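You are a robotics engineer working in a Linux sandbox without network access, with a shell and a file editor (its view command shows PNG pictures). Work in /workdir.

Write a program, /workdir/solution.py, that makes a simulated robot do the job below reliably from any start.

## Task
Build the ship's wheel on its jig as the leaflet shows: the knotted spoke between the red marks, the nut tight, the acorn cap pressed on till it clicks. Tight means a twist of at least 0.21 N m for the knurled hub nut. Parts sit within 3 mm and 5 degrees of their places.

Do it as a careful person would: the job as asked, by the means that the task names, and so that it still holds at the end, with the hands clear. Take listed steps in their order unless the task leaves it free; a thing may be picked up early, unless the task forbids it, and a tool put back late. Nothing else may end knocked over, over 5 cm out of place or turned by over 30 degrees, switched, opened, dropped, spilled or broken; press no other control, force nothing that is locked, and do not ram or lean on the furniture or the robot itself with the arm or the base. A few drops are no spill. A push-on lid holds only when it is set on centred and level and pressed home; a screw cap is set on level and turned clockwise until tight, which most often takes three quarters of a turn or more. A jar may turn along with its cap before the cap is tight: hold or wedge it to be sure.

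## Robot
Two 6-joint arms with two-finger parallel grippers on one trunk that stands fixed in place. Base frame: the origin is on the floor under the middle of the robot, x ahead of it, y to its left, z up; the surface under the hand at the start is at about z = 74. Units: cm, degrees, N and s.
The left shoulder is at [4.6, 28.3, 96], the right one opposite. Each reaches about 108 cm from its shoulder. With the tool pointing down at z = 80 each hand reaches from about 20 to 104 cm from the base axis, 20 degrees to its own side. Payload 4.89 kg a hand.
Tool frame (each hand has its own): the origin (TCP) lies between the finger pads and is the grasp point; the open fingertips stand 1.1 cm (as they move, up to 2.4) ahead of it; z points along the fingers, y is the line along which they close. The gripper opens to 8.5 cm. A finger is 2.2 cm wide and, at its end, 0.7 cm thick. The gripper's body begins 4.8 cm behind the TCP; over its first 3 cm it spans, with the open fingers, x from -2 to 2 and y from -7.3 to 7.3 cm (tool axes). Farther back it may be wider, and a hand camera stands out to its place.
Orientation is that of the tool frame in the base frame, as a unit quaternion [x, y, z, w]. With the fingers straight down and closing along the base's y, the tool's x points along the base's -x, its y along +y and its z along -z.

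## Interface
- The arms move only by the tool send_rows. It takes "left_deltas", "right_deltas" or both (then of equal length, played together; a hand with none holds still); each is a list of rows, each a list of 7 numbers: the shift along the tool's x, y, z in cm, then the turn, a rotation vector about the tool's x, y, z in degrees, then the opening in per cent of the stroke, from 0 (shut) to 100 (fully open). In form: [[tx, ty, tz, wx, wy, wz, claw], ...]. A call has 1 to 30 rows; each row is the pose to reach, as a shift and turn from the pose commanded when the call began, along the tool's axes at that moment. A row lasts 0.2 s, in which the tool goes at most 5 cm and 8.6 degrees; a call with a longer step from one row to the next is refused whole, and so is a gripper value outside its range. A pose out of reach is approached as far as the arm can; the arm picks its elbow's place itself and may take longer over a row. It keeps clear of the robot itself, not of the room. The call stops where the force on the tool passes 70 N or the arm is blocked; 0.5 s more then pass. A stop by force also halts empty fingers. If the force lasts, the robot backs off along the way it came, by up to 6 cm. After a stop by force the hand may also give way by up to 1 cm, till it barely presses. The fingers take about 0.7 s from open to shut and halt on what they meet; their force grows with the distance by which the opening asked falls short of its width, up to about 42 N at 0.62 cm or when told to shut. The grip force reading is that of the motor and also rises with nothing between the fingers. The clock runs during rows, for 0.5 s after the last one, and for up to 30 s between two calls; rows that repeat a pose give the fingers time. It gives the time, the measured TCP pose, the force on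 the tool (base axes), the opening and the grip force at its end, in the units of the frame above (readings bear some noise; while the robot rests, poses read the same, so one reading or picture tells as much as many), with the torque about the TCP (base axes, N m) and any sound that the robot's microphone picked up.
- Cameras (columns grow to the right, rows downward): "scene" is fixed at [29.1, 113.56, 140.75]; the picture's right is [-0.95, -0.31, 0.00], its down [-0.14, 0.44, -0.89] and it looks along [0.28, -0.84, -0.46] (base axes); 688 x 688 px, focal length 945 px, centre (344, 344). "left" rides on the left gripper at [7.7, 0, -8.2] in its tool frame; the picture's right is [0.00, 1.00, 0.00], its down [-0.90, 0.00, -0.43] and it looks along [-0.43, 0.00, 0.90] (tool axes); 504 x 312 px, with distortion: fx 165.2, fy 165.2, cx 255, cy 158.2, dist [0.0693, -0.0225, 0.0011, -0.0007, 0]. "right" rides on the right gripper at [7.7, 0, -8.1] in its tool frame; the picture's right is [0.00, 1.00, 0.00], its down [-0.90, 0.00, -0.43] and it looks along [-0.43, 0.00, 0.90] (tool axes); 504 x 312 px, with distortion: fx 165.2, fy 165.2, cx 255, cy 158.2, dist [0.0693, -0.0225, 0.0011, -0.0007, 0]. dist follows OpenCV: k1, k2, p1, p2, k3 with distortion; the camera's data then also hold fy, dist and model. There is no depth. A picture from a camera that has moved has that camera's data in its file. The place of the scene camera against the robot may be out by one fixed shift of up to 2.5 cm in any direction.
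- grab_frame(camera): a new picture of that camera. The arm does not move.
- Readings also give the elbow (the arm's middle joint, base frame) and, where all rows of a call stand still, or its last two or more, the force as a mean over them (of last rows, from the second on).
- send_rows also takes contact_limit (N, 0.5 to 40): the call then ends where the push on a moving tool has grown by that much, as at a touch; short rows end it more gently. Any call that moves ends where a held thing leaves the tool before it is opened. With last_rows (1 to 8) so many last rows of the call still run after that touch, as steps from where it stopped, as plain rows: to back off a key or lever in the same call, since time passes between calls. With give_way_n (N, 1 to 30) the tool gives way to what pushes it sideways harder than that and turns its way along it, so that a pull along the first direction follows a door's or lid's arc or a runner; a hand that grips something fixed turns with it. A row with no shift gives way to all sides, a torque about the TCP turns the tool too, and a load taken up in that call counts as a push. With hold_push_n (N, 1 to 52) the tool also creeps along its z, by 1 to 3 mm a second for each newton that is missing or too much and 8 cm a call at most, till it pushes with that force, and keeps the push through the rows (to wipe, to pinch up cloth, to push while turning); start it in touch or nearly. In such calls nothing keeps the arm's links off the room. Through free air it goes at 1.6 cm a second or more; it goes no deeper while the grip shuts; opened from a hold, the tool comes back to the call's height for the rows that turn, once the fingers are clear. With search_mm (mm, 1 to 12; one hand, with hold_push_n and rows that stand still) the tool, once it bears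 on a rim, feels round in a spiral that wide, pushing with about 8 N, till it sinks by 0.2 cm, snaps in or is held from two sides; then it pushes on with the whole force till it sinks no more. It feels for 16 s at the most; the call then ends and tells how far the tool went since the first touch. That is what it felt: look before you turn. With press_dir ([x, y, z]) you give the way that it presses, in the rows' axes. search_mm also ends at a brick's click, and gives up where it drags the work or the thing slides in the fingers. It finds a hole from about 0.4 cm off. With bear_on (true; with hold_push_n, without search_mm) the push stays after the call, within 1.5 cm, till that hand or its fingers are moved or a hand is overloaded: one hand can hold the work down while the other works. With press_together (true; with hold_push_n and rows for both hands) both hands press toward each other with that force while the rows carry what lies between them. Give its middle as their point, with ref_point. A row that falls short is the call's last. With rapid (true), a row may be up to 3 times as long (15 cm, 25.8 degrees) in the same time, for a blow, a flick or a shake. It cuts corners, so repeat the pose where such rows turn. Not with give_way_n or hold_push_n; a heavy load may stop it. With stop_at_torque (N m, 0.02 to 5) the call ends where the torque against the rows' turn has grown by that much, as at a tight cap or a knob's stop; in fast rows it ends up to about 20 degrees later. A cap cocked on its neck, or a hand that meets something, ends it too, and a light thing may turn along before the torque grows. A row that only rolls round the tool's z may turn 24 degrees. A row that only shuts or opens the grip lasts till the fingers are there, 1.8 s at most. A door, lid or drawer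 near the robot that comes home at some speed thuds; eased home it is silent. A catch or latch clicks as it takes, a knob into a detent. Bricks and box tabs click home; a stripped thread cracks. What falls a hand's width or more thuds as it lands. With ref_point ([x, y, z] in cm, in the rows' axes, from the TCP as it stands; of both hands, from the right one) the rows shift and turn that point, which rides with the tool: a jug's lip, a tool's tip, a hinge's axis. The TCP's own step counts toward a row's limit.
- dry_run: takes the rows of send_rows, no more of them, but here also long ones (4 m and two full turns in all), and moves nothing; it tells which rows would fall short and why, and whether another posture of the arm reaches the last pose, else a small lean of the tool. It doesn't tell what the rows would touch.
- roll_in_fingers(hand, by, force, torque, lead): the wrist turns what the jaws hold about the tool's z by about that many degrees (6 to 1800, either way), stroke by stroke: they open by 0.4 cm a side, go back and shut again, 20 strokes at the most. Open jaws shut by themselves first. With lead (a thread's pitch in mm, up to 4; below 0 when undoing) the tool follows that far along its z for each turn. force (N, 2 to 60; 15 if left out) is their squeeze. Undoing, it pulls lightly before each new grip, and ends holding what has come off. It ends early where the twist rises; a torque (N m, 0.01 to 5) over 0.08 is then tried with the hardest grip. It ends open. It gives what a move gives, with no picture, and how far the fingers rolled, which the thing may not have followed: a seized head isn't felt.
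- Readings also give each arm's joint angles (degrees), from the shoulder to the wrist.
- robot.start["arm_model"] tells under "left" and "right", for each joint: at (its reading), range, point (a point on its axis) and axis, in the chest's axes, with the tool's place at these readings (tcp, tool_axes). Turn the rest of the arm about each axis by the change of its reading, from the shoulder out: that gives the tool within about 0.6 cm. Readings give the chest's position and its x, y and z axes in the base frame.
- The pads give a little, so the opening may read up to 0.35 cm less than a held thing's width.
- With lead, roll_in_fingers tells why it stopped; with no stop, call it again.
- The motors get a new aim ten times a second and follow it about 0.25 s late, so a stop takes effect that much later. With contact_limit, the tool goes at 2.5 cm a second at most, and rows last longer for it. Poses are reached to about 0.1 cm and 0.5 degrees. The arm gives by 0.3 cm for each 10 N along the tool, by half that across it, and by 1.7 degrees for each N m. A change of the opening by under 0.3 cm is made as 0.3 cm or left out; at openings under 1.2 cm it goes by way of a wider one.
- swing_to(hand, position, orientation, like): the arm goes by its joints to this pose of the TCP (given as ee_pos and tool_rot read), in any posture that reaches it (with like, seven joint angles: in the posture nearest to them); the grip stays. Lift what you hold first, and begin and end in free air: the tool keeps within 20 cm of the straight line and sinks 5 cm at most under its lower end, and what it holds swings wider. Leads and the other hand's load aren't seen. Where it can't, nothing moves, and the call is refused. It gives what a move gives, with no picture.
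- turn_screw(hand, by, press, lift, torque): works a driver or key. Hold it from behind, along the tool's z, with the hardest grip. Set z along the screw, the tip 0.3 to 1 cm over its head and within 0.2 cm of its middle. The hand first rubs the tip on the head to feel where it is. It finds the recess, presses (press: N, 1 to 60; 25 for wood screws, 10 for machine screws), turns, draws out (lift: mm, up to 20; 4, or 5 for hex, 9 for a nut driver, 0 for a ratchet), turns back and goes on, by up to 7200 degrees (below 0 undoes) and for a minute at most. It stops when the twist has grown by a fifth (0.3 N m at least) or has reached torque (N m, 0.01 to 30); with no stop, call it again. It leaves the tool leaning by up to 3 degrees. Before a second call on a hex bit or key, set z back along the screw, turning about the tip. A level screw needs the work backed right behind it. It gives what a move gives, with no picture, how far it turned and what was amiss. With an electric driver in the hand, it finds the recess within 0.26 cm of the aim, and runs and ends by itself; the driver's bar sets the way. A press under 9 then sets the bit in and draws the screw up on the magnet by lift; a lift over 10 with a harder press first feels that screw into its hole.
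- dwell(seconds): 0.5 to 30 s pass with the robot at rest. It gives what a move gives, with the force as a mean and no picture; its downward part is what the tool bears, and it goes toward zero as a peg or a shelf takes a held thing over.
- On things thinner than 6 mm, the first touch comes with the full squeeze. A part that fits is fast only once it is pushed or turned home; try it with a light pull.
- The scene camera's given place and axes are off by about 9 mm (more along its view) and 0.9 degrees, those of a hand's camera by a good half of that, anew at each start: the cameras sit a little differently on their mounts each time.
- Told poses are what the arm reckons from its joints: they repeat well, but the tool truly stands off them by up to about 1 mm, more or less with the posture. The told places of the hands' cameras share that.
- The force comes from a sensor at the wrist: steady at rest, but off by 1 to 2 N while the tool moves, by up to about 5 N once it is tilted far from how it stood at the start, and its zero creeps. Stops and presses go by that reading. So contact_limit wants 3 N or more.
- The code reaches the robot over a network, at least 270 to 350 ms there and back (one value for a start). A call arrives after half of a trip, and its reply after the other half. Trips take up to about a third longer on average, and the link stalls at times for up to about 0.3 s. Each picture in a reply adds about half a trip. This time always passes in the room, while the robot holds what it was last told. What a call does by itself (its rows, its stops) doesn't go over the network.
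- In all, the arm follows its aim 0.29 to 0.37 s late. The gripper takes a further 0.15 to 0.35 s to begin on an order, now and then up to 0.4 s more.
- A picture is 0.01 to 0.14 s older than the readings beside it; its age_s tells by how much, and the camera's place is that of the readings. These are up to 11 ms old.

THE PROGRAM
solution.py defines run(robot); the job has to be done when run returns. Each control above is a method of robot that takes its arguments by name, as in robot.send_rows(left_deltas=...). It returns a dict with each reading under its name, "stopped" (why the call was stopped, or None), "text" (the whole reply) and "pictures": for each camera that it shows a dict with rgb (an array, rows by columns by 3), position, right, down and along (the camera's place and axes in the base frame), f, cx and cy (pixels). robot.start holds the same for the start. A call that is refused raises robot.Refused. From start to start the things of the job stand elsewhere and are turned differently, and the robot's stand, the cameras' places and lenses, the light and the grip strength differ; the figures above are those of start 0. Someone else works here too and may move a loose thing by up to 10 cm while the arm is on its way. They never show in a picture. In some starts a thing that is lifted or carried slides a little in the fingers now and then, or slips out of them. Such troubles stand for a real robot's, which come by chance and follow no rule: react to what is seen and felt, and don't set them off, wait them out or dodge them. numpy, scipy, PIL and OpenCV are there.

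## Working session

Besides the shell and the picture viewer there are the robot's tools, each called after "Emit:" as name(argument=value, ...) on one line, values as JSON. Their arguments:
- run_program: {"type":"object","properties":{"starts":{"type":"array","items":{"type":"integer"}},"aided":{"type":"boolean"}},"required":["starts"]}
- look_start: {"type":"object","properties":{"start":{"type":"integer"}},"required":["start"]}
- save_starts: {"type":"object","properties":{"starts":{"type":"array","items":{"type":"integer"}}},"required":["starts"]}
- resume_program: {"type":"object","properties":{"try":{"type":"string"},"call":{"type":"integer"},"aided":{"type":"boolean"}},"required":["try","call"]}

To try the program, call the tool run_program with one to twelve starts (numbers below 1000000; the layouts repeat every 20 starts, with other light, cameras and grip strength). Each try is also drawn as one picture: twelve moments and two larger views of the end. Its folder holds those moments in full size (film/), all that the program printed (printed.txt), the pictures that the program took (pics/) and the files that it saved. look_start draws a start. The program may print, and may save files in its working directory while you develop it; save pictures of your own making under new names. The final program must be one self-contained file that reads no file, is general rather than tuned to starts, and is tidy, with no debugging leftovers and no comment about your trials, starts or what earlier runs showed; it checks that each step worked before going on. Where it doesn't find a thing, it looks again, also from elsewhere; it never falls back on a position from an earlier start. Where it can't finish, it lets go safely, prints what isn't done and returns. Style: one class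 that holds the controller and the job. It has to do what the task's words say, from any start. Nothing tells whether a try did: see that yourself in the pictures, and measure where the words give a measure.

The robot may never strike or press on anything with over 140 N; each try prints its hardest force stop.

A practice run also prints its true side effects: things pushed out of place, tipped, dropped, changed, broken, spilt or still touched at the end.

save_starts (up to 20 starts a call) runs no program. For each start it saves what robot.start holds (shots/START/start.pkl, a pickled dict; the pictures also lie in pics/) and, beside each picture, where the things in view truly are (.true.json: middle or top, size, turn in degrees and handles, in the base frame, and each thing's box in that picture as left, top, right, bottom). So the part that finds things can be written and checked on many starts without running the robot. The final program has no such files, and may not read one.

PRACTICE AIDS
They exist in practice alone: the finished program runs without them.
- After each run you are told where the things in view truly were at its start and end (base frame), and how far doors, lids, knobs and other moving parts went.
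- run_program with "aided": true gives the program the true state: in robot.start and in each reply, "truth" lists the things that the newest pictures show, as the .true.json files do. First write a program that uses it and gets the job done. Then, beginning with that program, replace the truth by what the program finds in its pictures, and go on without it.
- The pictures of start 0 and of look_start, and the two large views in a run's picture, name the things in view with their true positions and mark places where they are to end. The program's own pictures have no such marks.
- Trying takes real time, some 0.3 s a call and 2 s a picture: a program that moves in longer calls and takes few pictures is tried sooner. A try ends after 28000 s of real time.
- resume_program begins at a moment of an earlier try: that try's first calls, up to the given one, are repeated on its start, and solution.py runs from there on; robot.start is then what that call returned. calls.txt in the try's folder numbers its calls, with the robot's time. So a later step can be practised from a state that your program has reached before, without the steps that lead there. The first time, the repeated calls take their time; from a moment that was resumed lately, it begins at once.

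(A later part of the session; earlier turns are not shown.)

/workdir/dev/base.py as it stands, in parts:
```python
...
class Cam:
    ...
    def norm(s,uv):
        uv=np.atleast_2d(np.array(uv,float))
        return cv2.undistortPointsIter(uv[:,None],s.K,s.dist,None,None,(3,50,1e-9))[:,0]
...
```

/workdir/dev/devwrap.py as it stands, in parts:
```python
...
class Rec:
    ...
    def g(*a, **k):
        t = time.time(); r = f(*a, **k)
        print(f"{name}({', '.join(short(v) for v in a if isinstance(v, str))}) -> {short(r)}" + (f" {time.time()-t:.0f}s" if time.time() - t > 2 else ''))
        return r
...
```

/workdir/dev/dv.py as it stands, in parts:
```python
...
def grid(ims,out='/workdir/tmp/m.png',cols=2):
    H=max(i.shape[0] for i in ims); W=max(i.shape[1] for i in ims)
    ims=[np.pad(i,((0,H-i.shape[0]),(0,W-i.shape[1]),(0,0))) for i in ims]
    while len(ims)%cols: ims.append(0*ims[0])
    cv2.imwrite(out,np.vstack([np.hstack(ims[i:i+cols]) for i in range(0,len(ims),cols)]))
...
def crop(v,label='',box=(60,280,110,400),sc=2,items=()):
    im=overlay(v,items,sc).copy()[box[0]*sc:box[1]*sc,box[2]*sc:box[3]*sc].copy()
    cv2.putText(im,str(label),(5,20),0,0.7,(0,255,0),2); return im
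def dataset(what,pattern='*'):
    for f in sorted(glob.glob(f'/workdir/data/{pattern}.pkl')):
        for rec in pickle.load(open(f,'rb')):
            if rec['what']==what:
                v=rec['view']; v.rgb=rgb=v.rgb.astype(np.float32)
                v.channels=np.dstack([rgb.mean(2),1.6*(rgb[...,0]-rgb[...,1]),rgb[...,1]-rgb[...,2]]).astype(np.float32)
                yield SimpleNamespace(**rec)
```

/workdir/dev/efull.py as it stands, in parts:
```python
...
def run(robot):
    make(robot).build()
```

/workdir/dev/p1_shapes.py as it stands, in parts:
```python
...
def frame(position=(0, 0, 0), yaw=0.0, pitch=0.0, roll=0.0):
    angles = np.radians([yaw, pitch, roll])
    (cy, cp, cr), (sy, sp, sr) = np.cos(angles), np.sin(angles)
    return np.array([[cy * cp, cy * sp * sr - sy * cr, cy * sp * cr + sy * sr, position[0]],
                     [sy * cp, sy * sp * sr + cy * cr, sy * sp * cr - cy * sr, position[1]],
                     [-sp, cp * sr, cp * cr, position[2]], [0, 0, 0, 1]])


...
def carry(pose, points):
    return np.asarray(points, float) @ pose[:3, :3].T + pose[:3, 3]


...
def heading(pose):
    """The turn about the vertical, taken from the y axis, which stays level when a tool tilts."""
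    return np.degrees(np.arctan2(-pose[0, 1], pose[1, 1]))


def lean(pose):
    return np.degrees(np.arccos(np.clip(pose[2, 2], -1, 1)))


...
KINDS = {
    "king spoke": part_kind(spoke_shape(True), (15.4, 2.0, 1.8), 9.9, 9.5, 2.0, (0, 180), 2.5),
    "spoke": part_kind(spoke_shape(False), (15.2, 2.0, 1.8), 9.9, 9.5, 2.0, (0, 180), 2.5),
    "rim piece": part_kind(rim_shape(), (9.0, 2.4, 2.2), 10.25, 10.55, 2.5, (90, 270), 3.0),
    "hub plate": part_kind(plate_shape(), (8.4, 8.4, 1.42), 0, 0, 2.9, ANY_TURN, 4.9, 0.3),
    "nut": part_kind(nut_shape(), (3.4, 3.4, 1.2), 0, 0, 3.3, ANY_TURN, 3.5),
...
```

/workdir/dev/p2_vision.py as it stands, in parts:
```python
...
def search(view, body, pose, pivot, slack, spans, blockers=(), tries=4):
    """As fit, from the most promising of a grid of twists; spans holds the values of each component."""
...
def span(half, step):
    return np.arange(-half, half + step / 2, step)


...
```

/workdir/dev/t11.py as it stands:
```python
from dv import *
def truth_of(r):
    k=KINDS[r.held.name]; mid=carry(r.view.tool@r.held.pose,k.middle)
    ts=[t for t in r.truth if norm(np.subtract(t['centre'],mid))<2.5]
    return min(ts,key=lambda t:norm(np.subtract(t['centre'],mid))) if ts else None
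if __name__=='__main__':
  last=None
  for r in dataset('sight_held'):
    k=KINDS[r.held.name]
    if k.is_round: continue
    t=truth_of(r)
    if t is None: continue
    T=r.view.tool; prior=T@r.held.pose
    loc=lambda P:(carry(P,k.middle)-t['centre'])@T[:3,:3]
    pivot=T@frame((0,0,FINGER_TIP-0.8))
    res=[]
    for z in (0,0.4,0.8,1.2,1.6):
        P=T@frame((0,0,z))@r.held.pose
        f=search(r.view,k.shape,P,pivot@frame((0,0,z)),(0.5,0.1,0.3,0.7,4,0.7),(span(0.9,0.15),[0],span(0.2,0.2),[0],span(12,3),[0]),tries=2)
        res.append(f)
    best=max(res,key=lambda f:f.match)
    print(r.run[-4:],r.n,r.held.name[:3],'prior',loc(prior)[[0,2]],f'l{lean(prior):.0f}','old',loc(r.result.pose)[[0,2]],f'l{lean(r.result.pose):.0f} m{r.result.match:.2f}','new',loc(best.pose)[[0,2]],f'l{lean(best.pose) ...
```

```bash
cd /workdir/dev; time python3 t11.py 2>&1 | cut -c1-170; python3 - <<'E'
from dv import *
r=next(dataset('sight_held')); print(r.truth[0])
E
```

```text
1001 50 kin prior [-0.01 -0.05] l0 old [0.05 0.07] l3 m0.62 new [0.04 0.08] l2 m0.61 true l 2 [0.61, 0.58, 0.51, 0.39, 0.36]
1001 52 kin prior [0.01 0.08] l0 old [-0.01  0.11] l0 m0.62 new [-0.02  0.13] l0 m0.62 true l 0 [0.62, 0.62, 0.48, 0.47, 0.36]
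1001 82 spo prior [ 0.13 -0.12] l0 old [0.01 0.02] l1 m0.54 new [-0.01  0.06] l0 m0.53 true l 0 [0.53, 0.53, 0.52, 0.44, 0.25]
1001 97 spo prior [0.02 0.07] l0 old [-0.13  0.11] l0 m0.65 new [-0.14  0.11] l0 m0.66 true l 0 [0.66, 0.64, 0.63, 0.62, 0.39]
1001 113 spo prior [0.2  0.07] l0 old [0.02 0.1 ] l0 m0.67 new [0.   0.15] l0 m0.70 true l 0 [0.67, 0.68, 0.69, 0.7, 0.42]
1001 128 spo prior [0.26 0.06] l0 old [0.09 0.08] l0 m0.64 new [0.09 0.08] l0 m0.63 true l 1 [0.63, 0.63, 0.48, 0.47, 0.35]
1001 146 spo prior [-0.08  0.05] l0 old [-0.1   0.09] l1 m0.76 new [-0.15  0.17] l0 m0.78 true l 0 [0.76, 0.75, 0.73, 0.78, 0.64]
1001 162 spo prior [ 0.12 -0.07] l0 old [-0.04  0.09] l1 m0.66 new [-0.04  0.12] l1 m0.68 true l 0 [0.68, 0.68, 0.67, 0.67, 0.64]
1001 180 spo prior [0.23 0.02] l0 old [0.06 0.02] l0 m0.69 new [0.06 0.02] l0 m0.69 true l 1 [0.69, 0.69, 0.68, 0.56, 0.33]
1001 202 rim prior [-0.11  0.07] l1 old [-0.07  0.06] l1 m0.74 new [-0.07  0.06] l1 m0.75 true l 1 [0.75, 0.74, 0.73, 0.74, 0.68]
1001 225 rim prior [-0.    0.02] l0 old [0.03 0.09] l1 m0.58 new [0.02 0.1 ] l1 m0.59 true l 1 [0.59, 0.58, 0.57, 0.51, 0.5]
1001 239 rim prior [0.46 0.03] l0 old [0.48 0.1 ] l2 m0.53 new [-0.18  0.49] l1 m0.61 true l 1 [0.57, 0.55, 0.61, 0.6, 0.56]
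1001 241 rim prior [0.45 0.14] l0 old [0.46 0.19] l1 m0.57 new [-0.26  0.66] l1 m0.64 true l 0 [0.56, 0.6, 0.57, 0.64, 0.54]
1001 247 rim prior [0.47 0.19] l0 old [0.42 0.18] l3 m0.63 new [ 0.31 -0.04] l8 m0.65 true l 5 [0.64, 0.65, 0.54, 0.54, 0.36]
1001 249 rim prior [0.43 0.17] l0 old [0.44 0.16] l0 m0.63 new [0.41 0.23] l0 m0.65 true l 2 [0.62, 0.65, 0.62, 0.59, 0.51]
1001 265 rim prior [0.08 0.04] l0 old [0.15 0.04] l0 m0.72 new [0.15 0.04] l0 m0.71 true l 0 [0.71, 0.71, 0.7, 0.7, 0.51]
1001 281 rim prior [0.04 0.01] l0 old [0.07 0.01] l0 m0.80 new [0.07 0.01] l0 m0.80 true l 0 [0.8, 0.79, 0.77, 0.76, 0.64]
1001 295 rim prior [0.   0.07] l0 old [-0.07  0.14] l0 m0.84 new [-0.08  0.16] l0 m0.85 true l 0 [0.85, 0.85, 0.82, 0.79, 0.5]
1001 310 rim prior [-0.15  0.03] l0 old [-0.01  0.02] l1 m0.67 new [-0.15  0.1 ] l1 m0.66 true l 1 [0.66, 0.66, 0.65, 0.63, 0.56]
1001 325 rim prior [0.47 0.03] l0 old [ 0.48 -0.06] l2 m0.64 new [-0.07  0.42] l1 m0.70 true l 2 [0.64, 0.68, 0.65, 0.7, 0.62]
1001 327 rim prior [ 0.51 -0.04] l0 old [0.14 0.08] l3 m0.80 new [0.07 0.19] l2 m0.82 true l 4 [0.81, 0.65, 0.82, 0.58, 0.67]
1001 329 rim prior [0.07 0.08] l0 old [0.05 0.1 ] l0 m0.83 new [0.04 0.13] l0 m0.84 true l 1 [0.83, 0.84, 0.81, 0.8, 0.8]
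1002 50 kin prior [-0.    0.03] l0 old [0.1  0.03] l1 m0.66 new [0.1  0.03] l1 m0.66 true l 0 [0.66, 0.65, 0.53, 0.43, 0.43]
1002 92 spo prior [-0.02  0.05] l0 old [-0.15  0.07] l0 m0.73 new [-0.16  0.08] l0 m0.73 true l 0 [0.73, 0.73, 0.73, 0.41, 0.43]
1002 108 spo prior [0.02 0.1 ] l0 old [-0.08  0.1 ] l1 m0.77 new [-0.08  0.1 ] l0 m0.77 true l 0 [0.77, 0.76, 0.75, 0.47, 0.36]
1002 123 spo prior [0.22 0.  ] l1 old [0.08 0.05] l0 m0.72 new [0.08 0.06] l0 m0.71 true l 0 [0.71, 0.71, 0.71, 0.47, 0.44]
1002 138 spo prior [0.14 0.01] l0 old [0.05 0.03] l1 m0.71 new [0.05 0.03] l0 m0.71 true l 0 [0.71, 0.71, 0.68, 0.66, 0.53]
1002 152 spo prior [0.14 0.03] l0 old [0.06 0.05] l1 m0.81 new [0.06 0.06] l1 m0.81 true l 0 [0.81, 0.81, 0.81, 0.54, 0.54]
1002 167 spo prior [-0.06  0.04] l0 old [-0.18  0.08] l0 m0.74 new [-0.18  0.08] l0 m0.73 true l 0 [0.73, 0.73, 0.73, 0.52, 0.35]
1002 185 spo prior [0.09 0.07] l0 old [0.01 0.12] l0 m0.73 new [0.01 0.12] l0 m0.73 true l 0 [0.73, 0.73, 0.73, 0.6, 0.42]
1002 203 rim prior [-0.29  0.11] l0 old [-0.39  0.33] l1 m0.63 new [-0.45  0.42] l0 m0.67 true l 1 [0.67, 0.66, 0.64, 0.65, 0.62]
1002 205 rim prior [-0.45  0.35] l0 old [0.03 0.11] l2 m0.66 new [0.04 0.1 ] l2 m0.66 true l 2 [0.64, 0.62, 0.66, 0.62, 0.58]
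1002 207 rim prior [0.08 0.07] l0 old [0.09 0.06] l0 m0.59 new [0.07 0.1 ] l1 m0.63 true l 0 [0.59, 0.62, 0.63, 0.53, 0.59]
1002 223 rim prior [0.09 0.04] l0 old [ 0.33 -0.06] l2 m0.64 new [ 0.37 -0.1 ] l2 m0.64 true l 1 [0.64, 0.63, 0.61, 0.46, 0.28]
1002 225 rim prior [ 0.33 -0.04] l0 old [0.06 0.07] l2 m0.66 new [-0.01  0.17] l1 m0.61 true l 3 [0.61, 0.6, 0.56, 0.48, 0.47]
1002 227 rim prior [0.05 0.06] l0 old [0.07 0.04] l0 m0.66 new [0.07 0.05] l0 m0.68 true l 1 [0.68, 0.68, 0.67, 0.63, 0.53]
1002 241 rim prior [0.01 0.12] l0 old [0.08 0.08] l0 m0.75 new [0.07 0.09] l0 m0.74 true l 0 [0.72, 0.74, 0.72, 0.64, 0.43]
1002 257 rim prior [-0.06 -1.24] l0 old [ 0.81 -0.88] l5 m0.47 new [-0.02  0.15] l0 m0.70 true l 2 [0.58, 0.66, 0.69, 0.69, 0.7]
1002 259 rim prior [ 0.83 -0.9 ] l0 old [ 0.72 -0.76] l1 m0.46 new [0.04 0.02] l4 m0.77 true l 4 [0.56, 0.77, 0.77, 0.76, 0.76]
1002 265 rim prior [ 0.76 -0.71] l1 old [ 0.63 -0.62] l4 m0.49 new [0.08 0.03] l8 m0.68 true l 7 [0.59, 0.57, 0.58, 0.68, 0.46]
1002 267 rim prior [ 0.6  -0.64] l1 old [ 0.48 -0.45] l1 m0.57 new [-0.04  0.12] l3 m0.79 true l 2 [0.64, 0.66, 0.7, 0.75, 0.79]
1002 273 rim prior [ 0.51 -0.43] l0 old [ 0.18 -0.24] l1 m0.68 new [0.02 0.1 ] l3 m0.77 true l 2 [0.75, 0.76, 0.76, 0.77, 0.76]
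1002 276 rim prior [ 0.22 -0.22] l2 old [ 0.11 -0.06] l2 m0.73 new [0.05 0.04] l3 m0.70 true l 5 [0.7, 0.59, 0.61, 0.62, 0.49]
1002 329 rim prior [0.05 0.15] l5 old [0.09 0.15] l5 m0.50 new [0.05 0.2 ] l5 m0.52 true l 6 [0.52, 0.52, 0.5, 0.43, 0.36]
1002 331 rim prior [0.09 0.23] l5 old [-0.    0.15] l4 m0.72 new [-0.08  0.25] l4 m0.72 true l 4 [0.7, 0.71, 0.72, 0.72, 0.71]
1002 372 rim prior [ 0.01 -0.05] l0 old [ 0.15 -0.06] l0 m0.63 new [ 0.16 -0.07] l0 m0.63 true l 0 [0.63, 0.6, 0.61, 0.6, 0.46]
1002 378 rim prior [ 0.16 -0.06] l0 old [0.03 0.  ] l1 m0.71 new [-0.    0.06] l1 m0.70 true l 0 [0.7, 0.69, 0.68, 0.68, 0.65]
1002 384 rim prior [0.02 0.11] l1 old [0.04 0.11] l0 m0.67 new [0.   0.17] l1 m0.68 true l 2 [0.67, 0.64, 0.68, 0.66, 0.48]
1002 391 rim prior [0.08 0.02] l0 old [0.07 0.  ] l0 m0.85 new [0.06 0.02] l0 m0.85 true l 0 [0.84, 0.85, 0.85, 0.83, 0.79]
1002 406 rim prior [-0.09 -0.02] l0 old [ 0.01 -0.01] l0 m0.64 new [-0.02  0.05] l1 m0.65 true l 0 [0.64, 0.65, 0.6, 0.58, 0.44]
1002 412 rim prior [0.11 0.01] l0 old [ 0.19 -0.02] l1 m0.61 new [0.12 0.09] l2 m0.65 true l 0 [0.63, 0.64, 0.65, 0.61, 0.44]
1002 418 rim prior [0.14 0.01] l0 old [0.03 0.05] l0 m0.67 new [-0.    0.11] l1 m0.70 true l 1 [0.67, 0.7, 0.67, 0.64, 0.55]
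1002 420 rim prior [0.04 0.05] l0 old [0.08 0.05] l0 m0.64 new [0.04 0.12] l1 m0.64 true l 1 [0.64, 0.64, 0.64, 0.6, 0.51]
1002 427 rim prior [0.09 0.02] l0 old [0.06 0.03] l1 m0.80 new [0.06 0.03] l1 m0.80 true l 1 [0.8, 0.78, 0.78, 0.78, 0.77]
1002 443 rim prior [-0.03 -0.05] l0 old [ 0.11 -0.03] l1 m0.69 new [ 0.11 -0.02] l1 m0.69 true l 0 [0.69, 0.65, 0.63, 0.61, 0.43]
1002 449 rim prior [0.14 0.04] l0 old [0.09 0.03] l0 m0.65 new [0.07 0.09] l1 m0.65 true l 1 [0.63, 0.65, 0.61, 0.59, 0.45]
1002 455 rim prior [0.09 0.05] l0 old [0.11 0.04] l1 m0.62 new [-0.09  0.18] l1 m0.64 true l 1 [0.61, 0.63, 0.64, 0.58, 0.46]
1002 462 rim prior [0.05 0.  ] l0 old [-0.02  0.07] l1 m0.84 new [-0.03  0.08] l1 m0.86 true l 1 [0.86, 0.85, 0.83, 0.83, 0.82]
1002 477 rim prior [ 0.1  -1.18] l0 old [ 0.85 -0.87] l3 m0.48 new [0.09 0.06] l1 m0.70 true l 1 [0.5, 0.64, 0.66, 0.7, 0.68]
1002 479 rim prior [ 0.77 -0.83] l0 old [ 0.73 -0.76] l0 m0.48 new [-0.03  0.14] l5 m0.69 true l 4 [0.53, 0.58, 0.66, 0.67, 0.69]
1002 485 rim prior [ 0.75 -0.76] l0 old [ 0.65 -0.64] l1 m0.52 new [ 0.04 -0.  ] l3 m0.69 true l 3 [0.61, 0.57, 0.69, 0.68, 0.67]
1002 491 rim prior [ 0.69 -0.73] l0 old [ 0.69 -0.73] l0 m0.57 new [ 0.05 -0.05] l3 m0.71 true l 2 [0.58, 0.68, 0.71, 0.66, 0.64]
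1002 498 rim prior [ 0.75 -0.65] l0 old [ 0.39 -0.45] l1 m0.56 new [0.07 0.06] l5 m0.84 true l 5 [0.77, 0.84, 0.83, 0.83, 0.83]
1002 513 rim prior [ 0.03 -0.09] l0 old [ 0.2  -0.07] l1 m0.63 new [ 0.05 -0.01] l0 m0.64 true l 0 [0.64, 0.64, 0.61, 0.56, 0.45]
1002 519 rim prior [0.17 0.01] l0 old [0.03 0.05] l0 m0.69 new [0.13 0.05] l1 m0.66 true l 1 [0.66, 0.66, 0.65, 0.66, 0.48]
1002 525 rim prior [-0.02  0.05] l0 old [0.09 0.02] l2 m0.67 new [-0.05  0.09] l1 m0.68 true l 1 [0.67, 0.68, 0.66, 0.65, 0.53]
1002 527 rim prior [0.14 0.06] l0 old [0.03 0.08] l1 m0.66 new [-0.02  0.16] l0 m0.70 true l 1 [0.66, 0.69, 0.7, 0.63, 0.46]
1002 529 rim prior [ 0.02 -0.01] l0 old [-0.01  0.  ] l0 m0.72 new [-0.01  0.01] l0 m0.73 true l 1 [0.73, 0.72, 0.72, 0.71, 0.51]
1002 536 rim prior [0.   0.05] l0 old [0.03 0.08] l1 m0.84 new [0.02 0.1 ] l1 m0.83 true l 1 [0.82, 0.83, 0.82, 0.82, 0.82]
1002 551 rim prior [ 0.1  -0.05] l0 old [ 0.21 -0.03] l1 m0.65 new [0.19 0.01] l1 m0.66 true l 1 [0.66, 0.66, 0.64, 0.62, 0.43]
1002 557 rim prior [ 0.13 -0.05] l0 old [ 0.17 -0.04] l2 m0.64 new [ 0.16 -0.04] l2 m0.64 true l 0 [0.64, 0.64, 0.62, 0.6, 0.45]
1002 559 rim prior [0.13 0.04] l0 old [0.14 0.05] l1 m0.65 new [0.14 0.05] l1 m0.65 true l 1 [0.65, 0.65, 0.61, 0.64, 0.6]
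1002 565 rim prior [0.13 0.04] l0 old [-0.01  0.06] l0 m0.72 new [-0.04  0.1 ] l1 m0.73 true l 1 [0.71, 0.73, 0.71, 0.7, 0.4]
1002 567 rim prior [0.08 0.07] l0 old [0.11 0.07] l1 m0.73 new [0.12 0.06] l0 m0.73 true l 1 [0.73, 0.72, 0.71, 0.65, 0.47]
1002 574 rim prior [0.05 0.09] l0 old [0.03 0.1 ] l0 m0.80 new [0.02 0.11] l0 m0.83 true l 0 [0.8, 0.83, 0.81, 0.81, 0.8]
1002 589 rim prior [-0.01 -0.06] l0 old [ 0.07 -0.04] l1 m0.62 new [ 0.04 -0.18] l5 m0.65 true l 1 [0.65, 0.61, 0.59, 0.58, 0.47]
1002 595 rim prior [ 0.06 -0.  ] l0 old [ 0.04 -0.01] l0 m0.70 new [ 0.05 -0.02] l0 m0.71 true l 1 [0.71, 0.69, 0.67, 0.66, 0.55]
1014 51 kin prior [0.16 0.05] l0 old [0.08 0.13] l1 m0.21 new [0.01 0.28] l2 m0.27 true l 8 [0.27, 0.23, 0.17, 0.15, 0.2]
1014 56 kin prior [ 0.11 -0.01] l0 old [ 0.09 -0.04] l0 m0.23 new [ 0.12 -0.11] l1 m0.24 true l 8 [0.24, 0.2, 0.2, 0.18, 0.24]
1014 76 kin prior [0.33 0.21] l1 old [0.03 0.16] l1 m0.52 new [0.03 0.15] l2 m0.52 true l 0 [0.52, 0.51, 0.38, 0.26, 0.25]
1014 78 kin prior [0.02 0.1 ] l0 old [0.  0.1] l1 m0.55 new [-0.11  0.31] l1 m0.58 true l 1 [0.55, 0.53, 0.58, 0.34, 0.24]
1014 96 spo prior [-0.02  0.02] l0 old [-0.14  0.12] l0 m0.59 new [-0.14  0.12] l0 m0.59 true l 0 [0.59, 0.58, 0.58, 0.36, 0.34]
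1014 98 spo prior [-0.15  0.1 ] l0 old [-0.14  0.1 ] l0 m0.57 new [-0.14  0.1 ] l0 m0.57 true l 1 [0.57, 0.56, 0.55, 0.34, 0.31]
1014 113 spo prior [0.23 0.01] l0 old [0.11 0.02] l0 m0.81 new [0.11 0.02] l0 m0.81 true l 0 [0.81, 0.81, 0.8, 0.67, 0.3]
1014 119 spo prior [ 0.19 -0.03] l0 old [ 0.14 -0.02] l8 m0.72 new [ 0.14 -0.01] l8 m0.74 true l 8 [0.71, 0.74, 0.46, 0.72, 0.31]
1014 121 spo prior [0.15 0.01] l0 old [0.16 0.02] l0 m0.73 new [0.16 0.02] l0 m0.73 true l 0 [0.73, 0.72, 0.43, 0.45, 0.3]
1014 123 spo prior [0.15 0.02] l0 old [0.16 0.02] l0 m0.73 new [0.16 0.02] l0 m0.73 true l 0 [0.73, 0.72, 0.45, 0.44, 0.4]
1014 138 spo prior [ 0.17 -0.04] l0 old [ 0.12 -0.02] l0 m0.75 new [ 0.12 -0.01] l0 m0.76 true l 0 [0.75, 0.76, 0.73, 0.74, 0.35]
1014 156 spo prior [0.05 0.01] l0 old [-0.04  0.06] l1 m0.53 new [-0.05  0.07] l1 m0.52 true l 1 [0.52, 0.52, 0.49, 0.4, 0.38]
1014 170 spo prior [0.06 0.  ] l0 old [-0.02  0.07] l0 m0.83 new [-0.02  0.07] l0 m0.83 true l 1 [0.83, 0.83, 0.82, 0.5, 0.42]
1014 187 spo prior [0.03 0.08] l0 old [0.02 0.16] l0 m0.61 new [-0.    0.19] l0 m0.62 true l 1 [0.62, 0.61, 0.59, 0.56, 0.53]
1014 201 spo prior [-0.01  0.05] l0 old [-0.13  0.06] l0 m0.56 new [-0.13  0.07] l0 m0.57 true l 10 [0.57, 0.52, 0.53, 0.29, 0.31]
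1014 216 spo prior [0.07 0.02] l0 old [-0.06  0.07] l0 m0.53 new [-0.08  0.1 ] l0 m0.54 true l 1 [0.52, 0.54, 0.51, 0.41, 0.27]
1014 232 rim prior [0.06 0.01] l0 old [0.01 0.07] l1 m0.49 new [-0.03  0.16] l1 m0.50 true l 0 [0.49, 0.49, 0.5, 0.48, 0.29]
1014 246 rim prior [ 0.13 -0.04] l0 old [-0.01  0.07] l1 m0.50 new [-0.06  0.14] l1 m0.56 true l 0 [0.53, 0.56, 0.54, 0.48, 0.48]
1014 262 rim prior [ 0.05 -0.01] l0 old [0.13 0.01] l1 m0.62 new [-0.06  0.09] l0 m0.62 true l 0 [0.62, 0.62, 0.62, 0.61, 0.5]
1014 278 rim prior [0.18 0.11] l0 old [0.06 0.09] l1 m0.62 new [0.06 0.08] l0 m0.62 true l 0 [0.62, 0.51, 0.46, 0.4, 0.19]
1014 293 rim prior [0.3  0.02] l0 old [0.15 0.01] l0 m0.61 new [-0.07  0.26] l1 m0.62 true l 1 [0.61, 0.62, 0.35, 0.41, 0.35]
1014 310 rim prior [0.08 0.  ] l0 old [0.13 0.08] l2 m0.48 new [-0.25  0.35] l2 m0.50 true l 0 [0.45, 0.43, 0.47, 0.5, 0.42]
1014 312 rim prior [0.16 0.12] l0 old [-0.09  0.2 ] l2 m0.55 new [-0.13  0.27] l1 m0.56 true l 2 [0.51, 0.56, 0.53, 0.45, 0.39]
1014 314 rim prior [-0.14  0.21] l0 old [-0.17  0.23] l0 m0.54 new [-0.17  0.23] l0 m0.55 true l 1 [0.55, 0.54, 0.53, 0.53, 0.39]
1014 329 rim prior [ 0.05 -0.04] l0 old [ 0.07 -0.  ] l0 m0.74 new [0.05 0.02] l0 m0.75 true l 0 [0.74, 0.75, 0.73, 0.73, 0.36]
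1014 345 rim prior [0.03 0.04] l0 old [0.01 0.03] l1 m0.64 new [-0.06  0.13] l1 m0.65 true l 0 [0.63, 0.65, 0.64, 0.6, 0.59]
1014 359 rim prior [0.13 0.02] l0 old [0.   0.01] l0 m0.73 new [-0.03  0.05] l0 m0.73 true l 1 [0.73, 0.73, 0.68, 0.64, 0.26]
{'name': 'knotted king spoke', 'centre': [80.5, -10.0, 80.8], 'size': [15.4, 2.0, 1.8], 'yaw': 0.0, 'tilt': 2, 'foot_top_z': [79.6, 82.0]}
real	0m13.541s
user	0m13.174s
sys	0m0.477s
```

```bash
cd /workdir/dev; rm -f ../tmp/m.png; cat > t12.py <<'E'
from t11 import *
ims=[]
for r in dataset('sight_held'):
    if (r.run[-4:],r.n) in (('1001',239),('1002',203),('1014',310),('1002',257)):
        k=KINDS[r.held.name]; t=truth_of(r); T=r.view.tool; P=T@r.held.pose
        P2=frame(np.array(t['centre'])-carry(P,k.middle))@P
        box=(90,300,160,350)
        ims+= [crop(r.view,r.n,box,3), crop(r.view,'truth',box,3,[(k.shape,P2,(0,255,0))])]
grid(ims,cols=4)
E
python3 t12.py
```

```text
(no output)
```

View /workdir/tmp/m.png

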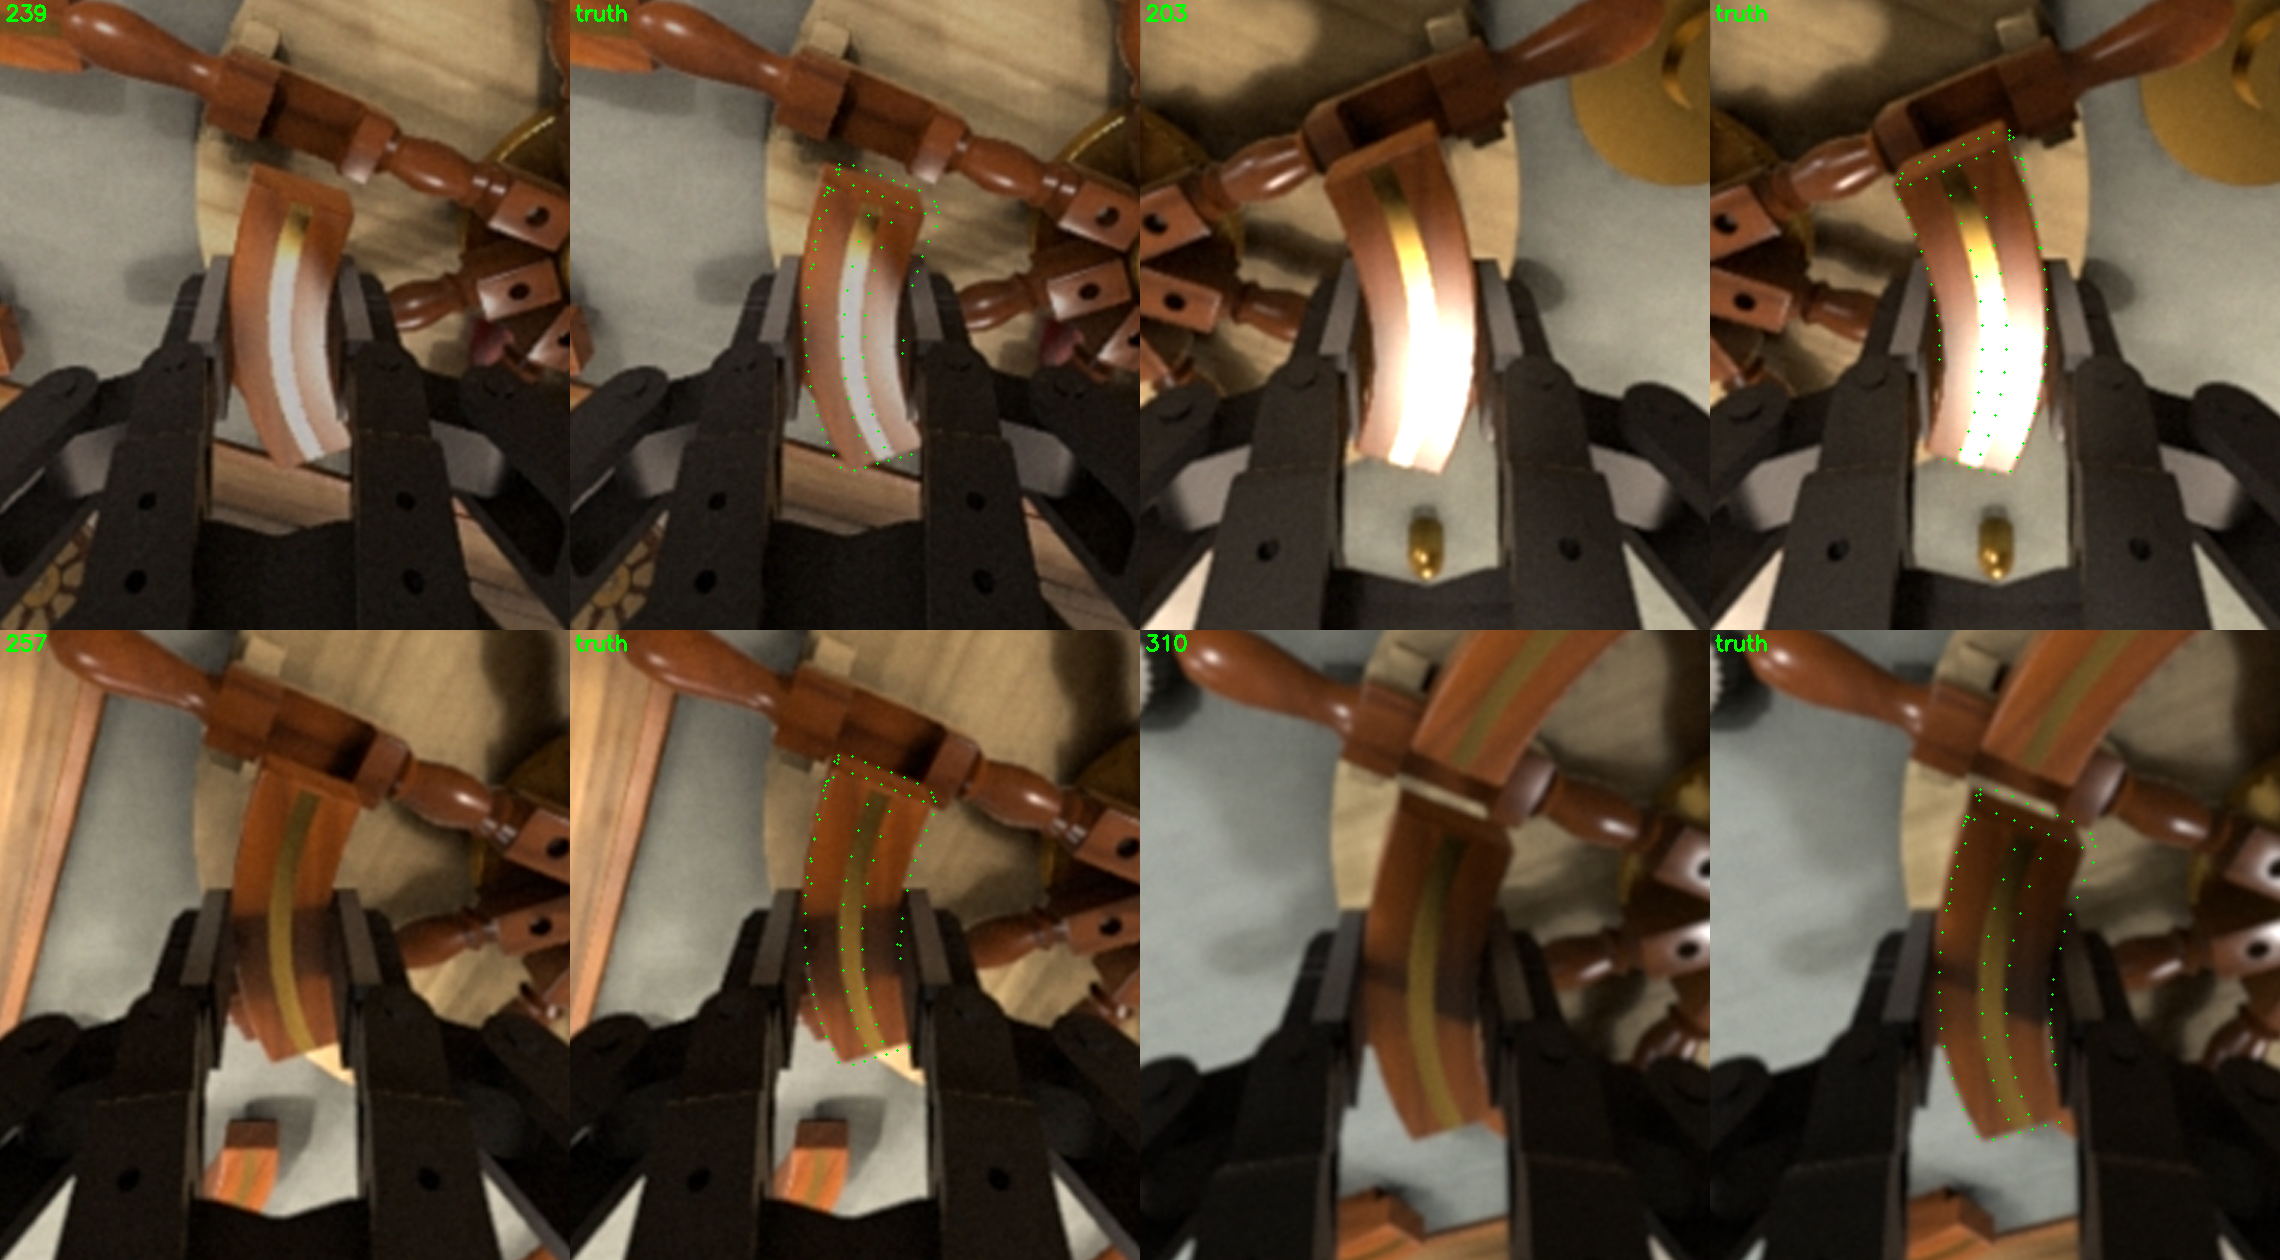

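```bash
cd /workdir/dev; cat > t13.py <<'E'
from t11 import *
def held_fit(view,name,pose,tries=6):
    kind=KINDS[name]; curved=name=='rim piece'
    centre=carry(pose,(0 if curved else kind.grip_at,0,kind.height/2))
    pivot=frame(centre,heading(view.tool))
    along=([0],span(8.4,0.7)) if curved else (span(1.5,0.15),[0])
    spans=(along[0],[0],np.arange(-1.6,0.5,0.2),[0],span(12,3),along[1])
    slack=(0.1 if curved else 0.5,0.1,0.4,1.5,5,3 if curved else 0.7)
    return search(view,kind.shape,pose,pivot,slack,spans,tries=tries)
if __name__=='__main__':
  E=[]
  for r in dataset('sight_held'):
    k=KINDS[r.held.name]
    if k.is_round: continue
    t=truth_of(r)
    if t is None: continue
    T=r.view.tool; prior=T@r.held.pose
    loc=lambda P:(carry(P,k.middle)-t['centre'])@T[:3,:3]
    t0=time.time(); f=held_fit(r.view,r.held.name,prior); dt=time.time()-t0
    e=loc(f.pose); E.append(e)
    if norm(e-(0,0,0.07))>0.17 or f.match<0.55 or norm(loc(prior))>0.35:
        print(r.run[-4:],r.n,r.held.name[:3],'prior',loc(prior),'old',loc(r.result.pose),f'm{r.result.match:.2f}','new',e,f'l{lean(f.pose):.0f} m{f.match:.2f}','true l',t['tilt'],f'{dt:.2f}s')
  print(len(E),np.mean(E,0),np.std(E,0))
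E
python3 t13.py
```

```text
1001 82 spo prior [ 0.13 -0.02 -0.12] old [ 0.01 -0.11  0.02] m0.54 new [-0.01 -0.11  0.06] l0 m0.53 true l 0 0.09s
1001 97 spo prior [0.02 0.25 0.07] old [-0.13  0.09  0.11] m0.65 new [-0.14  0.1   0.11] l1 m0.65 true l 0 0.10s
1001 162 spo prior [ 0.12  0.34 -0.07] old [-0.04  0.16  0.09] m0.66 new [-0.04  0.16  0.12] l1 m0.68 true l 0 0.11s
1001 239 rim prior [ 0.46 -0.13  0.03] old [ 0.48 -0.13  0.1 ] m0.53 new [-0.09 -0.09  0.18] l0 m0.74 true l 1 0.08s
1001 241 rim prior [ 0.45 -0.14  0.14] old [ 0.46 -0.16  0.19] m0.57 new [-0.1  -0.11  0.19] l1 m0.75 true l 0 0.08s
1001 247 rim prior [ 0.47 -0.14  0.19] old [ 0.42 -0.15  0.18] m0.63 new [-0.04 -0.12  0.12] l6 m0.74 true l 5 0.08s
1001 249 rim prior [ 0.43 -0.16  0.17] old [ 0.44 -0.18  0.16] m0.63 new [-0.02 -0.13  0.1 ] l3 m0.71 true l 2 0.08s
1001 325 rim prior [ 0.47 -0.06  0.03] old [ 0.48 -0.07 -0.06] m0.64 new [ 0.05 -0.09  0.14] l1 m0.86 true l 2 0.08s
1001 327 rim prior [ 0.51 -0.08 -0.04] old [ 0.14 -0.1   0.08] m0.80 new [ 0.12 -0.09  0.11] l3 m0.80 true l 4 0.07s
1002 167 spo prior [-0.06  0.18  0.04] old [-0.18  0.06  0.08] m0.74 new [-0.18  0.06  0.08] l0 m0.73 true l 0 0.09s
1002 205 rim prior [-0.45  0.01  0.35] old [ 0.03 -0.02  0.11] m0.66 new [-0.06 -0.03  0.26] l4 m0.64 true l 2 0.09s
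1002 207 rim prior [ 0.08 -0.04  0.07] old [ 0.09 -0.03  0.06] m0.59 new [ 0.31 -0.06 -0.  ] l3 m0.61 true l 0 0.10s
1002 257 rim prior [-0.06  0.02 -1.24] old [ 0.81 -0.03 -0.88] m0.47 new [-0.   -0.05  0.13] l2 m0.68 true l 2 0.09s
1002 259 rim prior [ 0.83  0.02 -0.9 ] old [ 0.72  0.03 -0.76] m0.46 new [ 0.36  0.04 -0.62] l2 m0.51 true l 4 0.08s
1002 265 rim prior [ 0.76  0.01 -0.71] old [ 0.63 -0.01 -0.62] m0.49 new [ 0.27 -0.01 -0.37] l4 m0.67 true l 7 0.09s
1002 267 rim prior [ 0.6  -0.03 -0.64] old [ 0.48 -0.04 -0.45] m0.57 new [ 0.13 -0.04 -0.21] l2 m0.68 true l 2 0.09s
1002 273 rim prior [ 0.51  0.03 -0.43] old [ 0.18  0.   -0.24] m0.68 new [ 0.15  0.02 -0.18] l0 m0.69 true l 2 0.08s
1002 276 rim prior [ 0.22 -0.08 -0.22] old [ 0.11 -0.14 -0.06] m0.73 new [-0.08 -0.13  0.23] l5 m0.77 true l 5 0.08s
1002 329 rim prior [0.05 0.03 0.15] old [ 0.09 -0.06  0.15] m0.50 new [-0.19 -0.06  0.26] l6 m0.56 true l 6 0.08s
1002 477 rim prior [ 0.1   0.05 -1.18] old [ 0.85  0.02 -0.87] m0.48 new [ 0.13 -0.02 -0.02] l2 m0.65 true l 1 0.08s
1002 479 rim prior [ 0.77 -0.01 -0.83] old [ 0.73 -0.03 -0.76] m0.48 new [ 0.37 -0.03 -0.64] l3 m0.50 true l 4 0.08s
1002 485 rim prior [ 0.75  0.01 -0.76] old [ 0.65  0.01 -0.64] m0.52 new [ 0.66  0.02 -0.64] l1 m0.50 true l 3 0.08s
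1002 491 rim prior [ 0.69 -0.05 -0.73] old [ 0.69 -0.04 -0.73] m0.57 new [ 0.7  -0.04 -0.74] l1 m0.57 true l 2 0.08s
1002 498 rim prior [ 0.75  0.01 -0.65] old [ 0.39 -0.   -0.45] m0.56 new [ 0.25  0.01 -0.24] l3 m0.62 true l 5 0.08s
1002 589 rim prior [-0.01 -0.   -0.06] old [ 0.07 -0.06 -0.04] m0.62 new [ 0.02 -0.05 -0.16] l6 m0.62 true l 1 0.09s
1014 51 kin prior [ 0.16 -0.24  0.05] old [ 0.08 -0.31  0.13] m0.21 new [-0.   -0.29  0.34] l2 m0.21 true l 8 0.08s
1014 56 kin prior [ 0.11 -0.34 -0.01] old [ 0.09 -0.44 -0.04] m0.23 new [ 0.11 -0.43 -0.07] l2 m0.24 true l 8 0.08s
1014 76 kin prior [ 0.33 -0.1   0.21] old [ 0.03 -0.02  0.16] m0.52 new [ 0.06 -0.02  0.14] l1 m0.53 true l 0 0.07s
1014 119 spo prior [ 0.19  0.01 -0.03] old [ 0.14  0.02 -0.02] m0.72 new [ 0.14  0.02 -0.03] l8 m0.72 true l 8 0.08s
1014 121 spo prior [ 0.15 -0.02  0.01] old [ 0.16 -0.03  0.02] m0.73 new [ 0.16 -0.03  0.02] l0 m0.73 true l 0 0.09s
1014 138 spo prior [ 0.17 -0.23 -0.04] old [ 0.12 -0.13 -0.02] m0.75 new [ 0.12 -0.13 -0.02] l0 m0.75 true l 0 0.09s
1014 156 spo prior [ 0.05 -0.05  0.01] old [-0.04 -0.01  0.06] m0.53 new [-0.04 -0.01  0.07] l1 m0.52 true l 1 0.08s
1014 201 spo prior [-0.01  0.09  0.05] old [-0.13  0.12  0.06] m0.56 new [-0.13  0.13  0.07] l3 m0.62 true l 10 0.09s
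1014 216 spo prior [0.07 0.06 0.02] old [-0.06  0.07  0.07] m0.53 new [-0.07  0.07  0.08] l0 m0.52 true l 1 0.09s
1014 232 rim prior [ 0.06 -0.18  0.01] old [ 0.01 -0.09  0.07] m0.49 new [ 0.01 -0.09  0.1 ] l1 m0.48 true l 0 0.08s
1014 246 rim prior [ 0.13 -0.06 -0.04] old [-0.01 -0.1   0.07] m0.50 new [-0.01 -0.09  0.06] l0 m0.53 true l 0 0.08s
1014 293 rim prior [0.3  0.13 0.02] old [0.15 0.18 0.01] m0.61 new [0.71 0.25 0.71] l13 m0.76 true l 1 0.08s
1014 310 rim prior [0.08 0.06 0.  ] old [ 0.13 -0.06  0.08] m0.48 new [-0.16 -0.07  0.22] l1 m0.55 true l 0 0.07s
1014 312 rim prior [ 0.16 -0.01  0.12] old [-0.09 -0.03  0.2 ] m0.55 new [-0.1  -0.02  0.21] l2 m0.56 true l 2 0.08s
1014 314 rim prior [-0.14  0.02  0.21] old [-0.17  0.02  0.23] m0.54 new [-0.17  0.03  0.23] l1 m0.54 true l 1 0.07s
104 [ 0.05 -0.03  0.05] [0.15 0.08 0.18]
```

```bash
cd /workdir/dev; cat > t13.py <<'E'
from t11 import *
def held_fit(view,name,pose,H=(0,0.04,0.06,0.1)):
    kind=KINDS[name]; curved=name=='rim piece'
    centre=carry(pose,(0 if curved else kind.grip_at,0,kind.height/2))
    pivot=frame(centre,heading(view.tool))
    res=[]
    for (slide,swing),handicap in zip(((0,0),(1,0),(0,1),(1,1)),H):
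        along=span(1.5 if slide else 0.3,0.15)
        spans=([0] if curved else along,[0],np.arange(-1.6,0.5,0.15) if slide else [0],[0],span(12,2) if swing else [0],np.degrees(along/kind.grip_at) if curved else [0])
        s=0.8 if slide else 0.15
        slack=(0.1 if curved else s,0.1,0.8 if slide else 0.06,1.0,6 if swing else 0.7,np.degrees(s/kind.grip_at) if curved else 0.7)
        f=search(view,kind.shape,pose,pivot,slack,spans,tries=2+2*slide); f.merit=f.match-handicap; res.append(f)
    best=max(res,key=lambda f:f.merit); best.all=res; best.k=[f is best for f in res].index(True)
    return best
def records():
  last=None
  for r in dataset('sight_held'):
    r.first=last is None or last.run!=r.run or not (np.allclose(r.held.pose,inv(last.view.tool)@last.result.pose,atol=1e-6) or np.allclose(r.held.pose,last.held.pose))
    last=r; yield r
if __name__=='__main__':
  E=[]
  for r in records():
    k=KINDS[r.held.name]
    if k.is_round: continue
    T=r.view.tool
    if r.first: held=r.held.pose
    prior=T@held
    t0=time.time(); f=held_fit(r.view,r.held.name,prior); dt=time.time()-t0
    if f.match>0.4: held=inv(T)@f.pose
    t=truth_of(r)
    if t is None: continue
    loc=lambda P:(carry(P,k.middle)-t['centre'])@T[:3,:3]
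    e=loc(f.pose); E.append(e)
    if norm(e-(0,0,0.07))>0.2 or f.k or abs(lean(f.pose)-t['tilt'])>1.6:
        print(r.run[-4:],r.n,r.held.name[:3],'F' if r.first else ' ','prior',loc(prior),'new',e,f'l{lean(f.pose):.0f}','true l',t['tilt'],'H',f.k,np.array([g.match for g in f.all]),f'{dt:.2f}s')
  print(len(E),np.mean(E,0),np.std(E,0))
E
python3 t13.py
```

```text
1001 50 kin F prior [-0.01 -0.09 -0.05] new [-0.04 -0.08  0.18] l1 true l 2 H 1 [0.45 0.59 0.58 0.61] 0.25s
1001 162 spo F prior [ 0.12  0.34 -0.07] new [-0.05  0.17  0.12] l0 true l 0 H 1 [0.56 0.69 0.63 0.68] 0.23s
1001 225 rim F prior [-0.   -0.12  0.02] new [ 0.02 -0.15  0.1 ] l1 true l 1 H 1 [0.55 0.59 0.55 0.58] 0.19s
1001 239 rim F prior [ 0.46 -0.13  0.03] new [-0.09 -0.09  0.18] l0 true l 1 H 1 [0.69 0.77 0.69 0.74] 0.18s
1001 241 rim   prior [-0.12 -0.1   0.22] new [-0.12 -0.1   0.22] l2 true l 0 H 0 [0.72 0.74 0.72 0.72] 0.17s
1001 247 rim   prior [-0.11 -0.09  0.22] new [-0.01 -0.14  0.24] l2 true l 5 H 0 [0.67 0.7  0.72 0.72] 0.19s
1001 249 rim   prior [-0.   -0.16  0.23] new [ 0.01 -0.17  0.21] l0 true l 2 H 0 [0.65 0.65 0.68 0.7 ] 0.18s
1002 257 rim F prior [-0.06  0.02 -1.24] new [-0.03 -0.06  0.17] l0 true l 2 H 1 [0.31 0.7  0.4  0.68] 0.19s
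1002 265 rim   prior [-0.   -0.04  0.2 ] new [-0.03 -0.07  0.1 ] l8 true l 7 H 2 [0.55 0.6  0.69 0.73] 0.18s
1002 276 rim   prior [ 0.08 -0.1   0.09] new [-0.13 -0.17  0.42] l4 true l 5 H 1 [0.48 0.63 0.47 0.62] 0.17s
1002 329 rim F prior [0.05 0.03 0.15] new [-0.19 -0.07  0.25] l6 true l 6 H 3 [0.39 0.41 0.52 0.56] 0.17s
1002 331 rim   prior [-0.19 -0.05  0.34] new [-0.02 -0.06  0.18] l5 true l 4 H 2 [0.6  0.61 0.74 0.72] 0.18s
1002 412 rim   prior [ 0.09 -0.07  0.02] new [ 0.02 -0.06  0.04] l0 true l 0 H 1 [0.6  0.65 0.64 0.65] 0.17s
1002 418 rim   prior [-0.02 -0.11  0.07] new [ 0.05 -0.1  -0.01] l1 true l 1 H 1 [0.63 0.69 0.7  0.68] 0.19s
1002 427 rim   prior [ 0.13 -0.05 -0.08] new [ 0.07 -0.05  0.01] l1 true l 1 H 2 [0.72 0.72 0.79 0.79] 0.18s
1002 443 rim F prior [-0.03  0.07 -0.05] new [-0.1  -0.02  0.07] l0 true l 0 H 1 [0.58 0.64 0.6  0.62] 0.19s
1002 462 rim   prior [-0.07 -0.05  0.02] new [-0.04 -0.04  0.09] l1 true l 1 H 2 [0.76 0.74 0.83 0.83] 0.18s
1002 477 rim F prior [ 0.1   0.05 -1.18] new [ 0.1  -0.03  0.04] l1 true l 1 H 1 [0.32 0.68 0.36 0.66] 0.19s
1002 498 rim   prior [ 0.09 -0.04  0.06] new [ 0.05 -0.02  0.09] l6 true l 5 H 2 [0.72 0.74 0.82 0.83] 0.17s
1002 525 rim   prior [-0.03 -0.01  0.04] new [0.08 0.   0.04] l2 true l 1 H 2 [0.63 0.65 0.69 0.68] 0.18s
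1002 551 rim F prior [ 0.1   0.04 -0.05] new [ 0.21 -0.02 -0.03] l0 true l 1 H 0 [0.63 0.66 0.67 0.67] 0.19s
1002 557 rim   prior [ 0.12 -0.03 -0.05] new [-0.06 -0.05  0.03] l0 true l 0 H 1 [0.58 0.63 0.61 0.61] 0.18s
1002 574 rim   prior [-0.05 -0.09  0.09] new [ 0.03 -0.09  0.1 ] l0 true l 0 H 2 [0.73 0.74 0.82 0.84] 0.17s
1014 51 kin F prior [ 0.16 -0.24  0.05] new [ 0.11 -0.32  0.01] l0 true l 8 H 0 [0.22 0.21 0.21 0.22] 0.19s
1014 56 kin   prior [ 0.11 -0.34 -0.01] new [ 0.09 -0.43 -0.02] l0 true l 8 H 0 [0.22 0.25 0.23 0.29] 0.18s
1014 76 kin F prior [ 0.33 -0.1   0.21] new [ 0.04 -0.02  0.16] l1 true l 0 H 1 [0.45 0.51 0.51 0.54] 0.16s
1014 119 spo   prior [ 0.19  0.01 -0.03] new [ 0.14  0.02 -0.  ] l8 true l 8 H 2 [0.29 0.45 0.72 0.71] 0.19s
1014 138 spo F prior [ 0.17 -0.23 -0.04] new [ 0.12 -0.13 -0.02] l0 true l 0 H 0 [0.75 0.73 0.75 0.75] 0.21s
1014 201 spo F prior [-0.01  0.09  0.05] new [-0.11  0.12  0.04] l1 true l 10 H 0 [0.53 0.56 0.5  0.56] 0.22s
1014 310 rim F prior [0.08 0.06 0.  ] new [-0.13 -0.08  0.18] l1 true l 0 H 1 [0.56 0.6  0.53 0.54] 0.16s
1014 314 rim   prior [-0.15  0.02  0.23] new [-0.17  0.03  0.24] l0 true l 1 H 0 [0.54 0.53 0.54 0.54] 0.17s
104 [ 0.01 -0.04  0.08] [0.08 0.08 0.07]
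```

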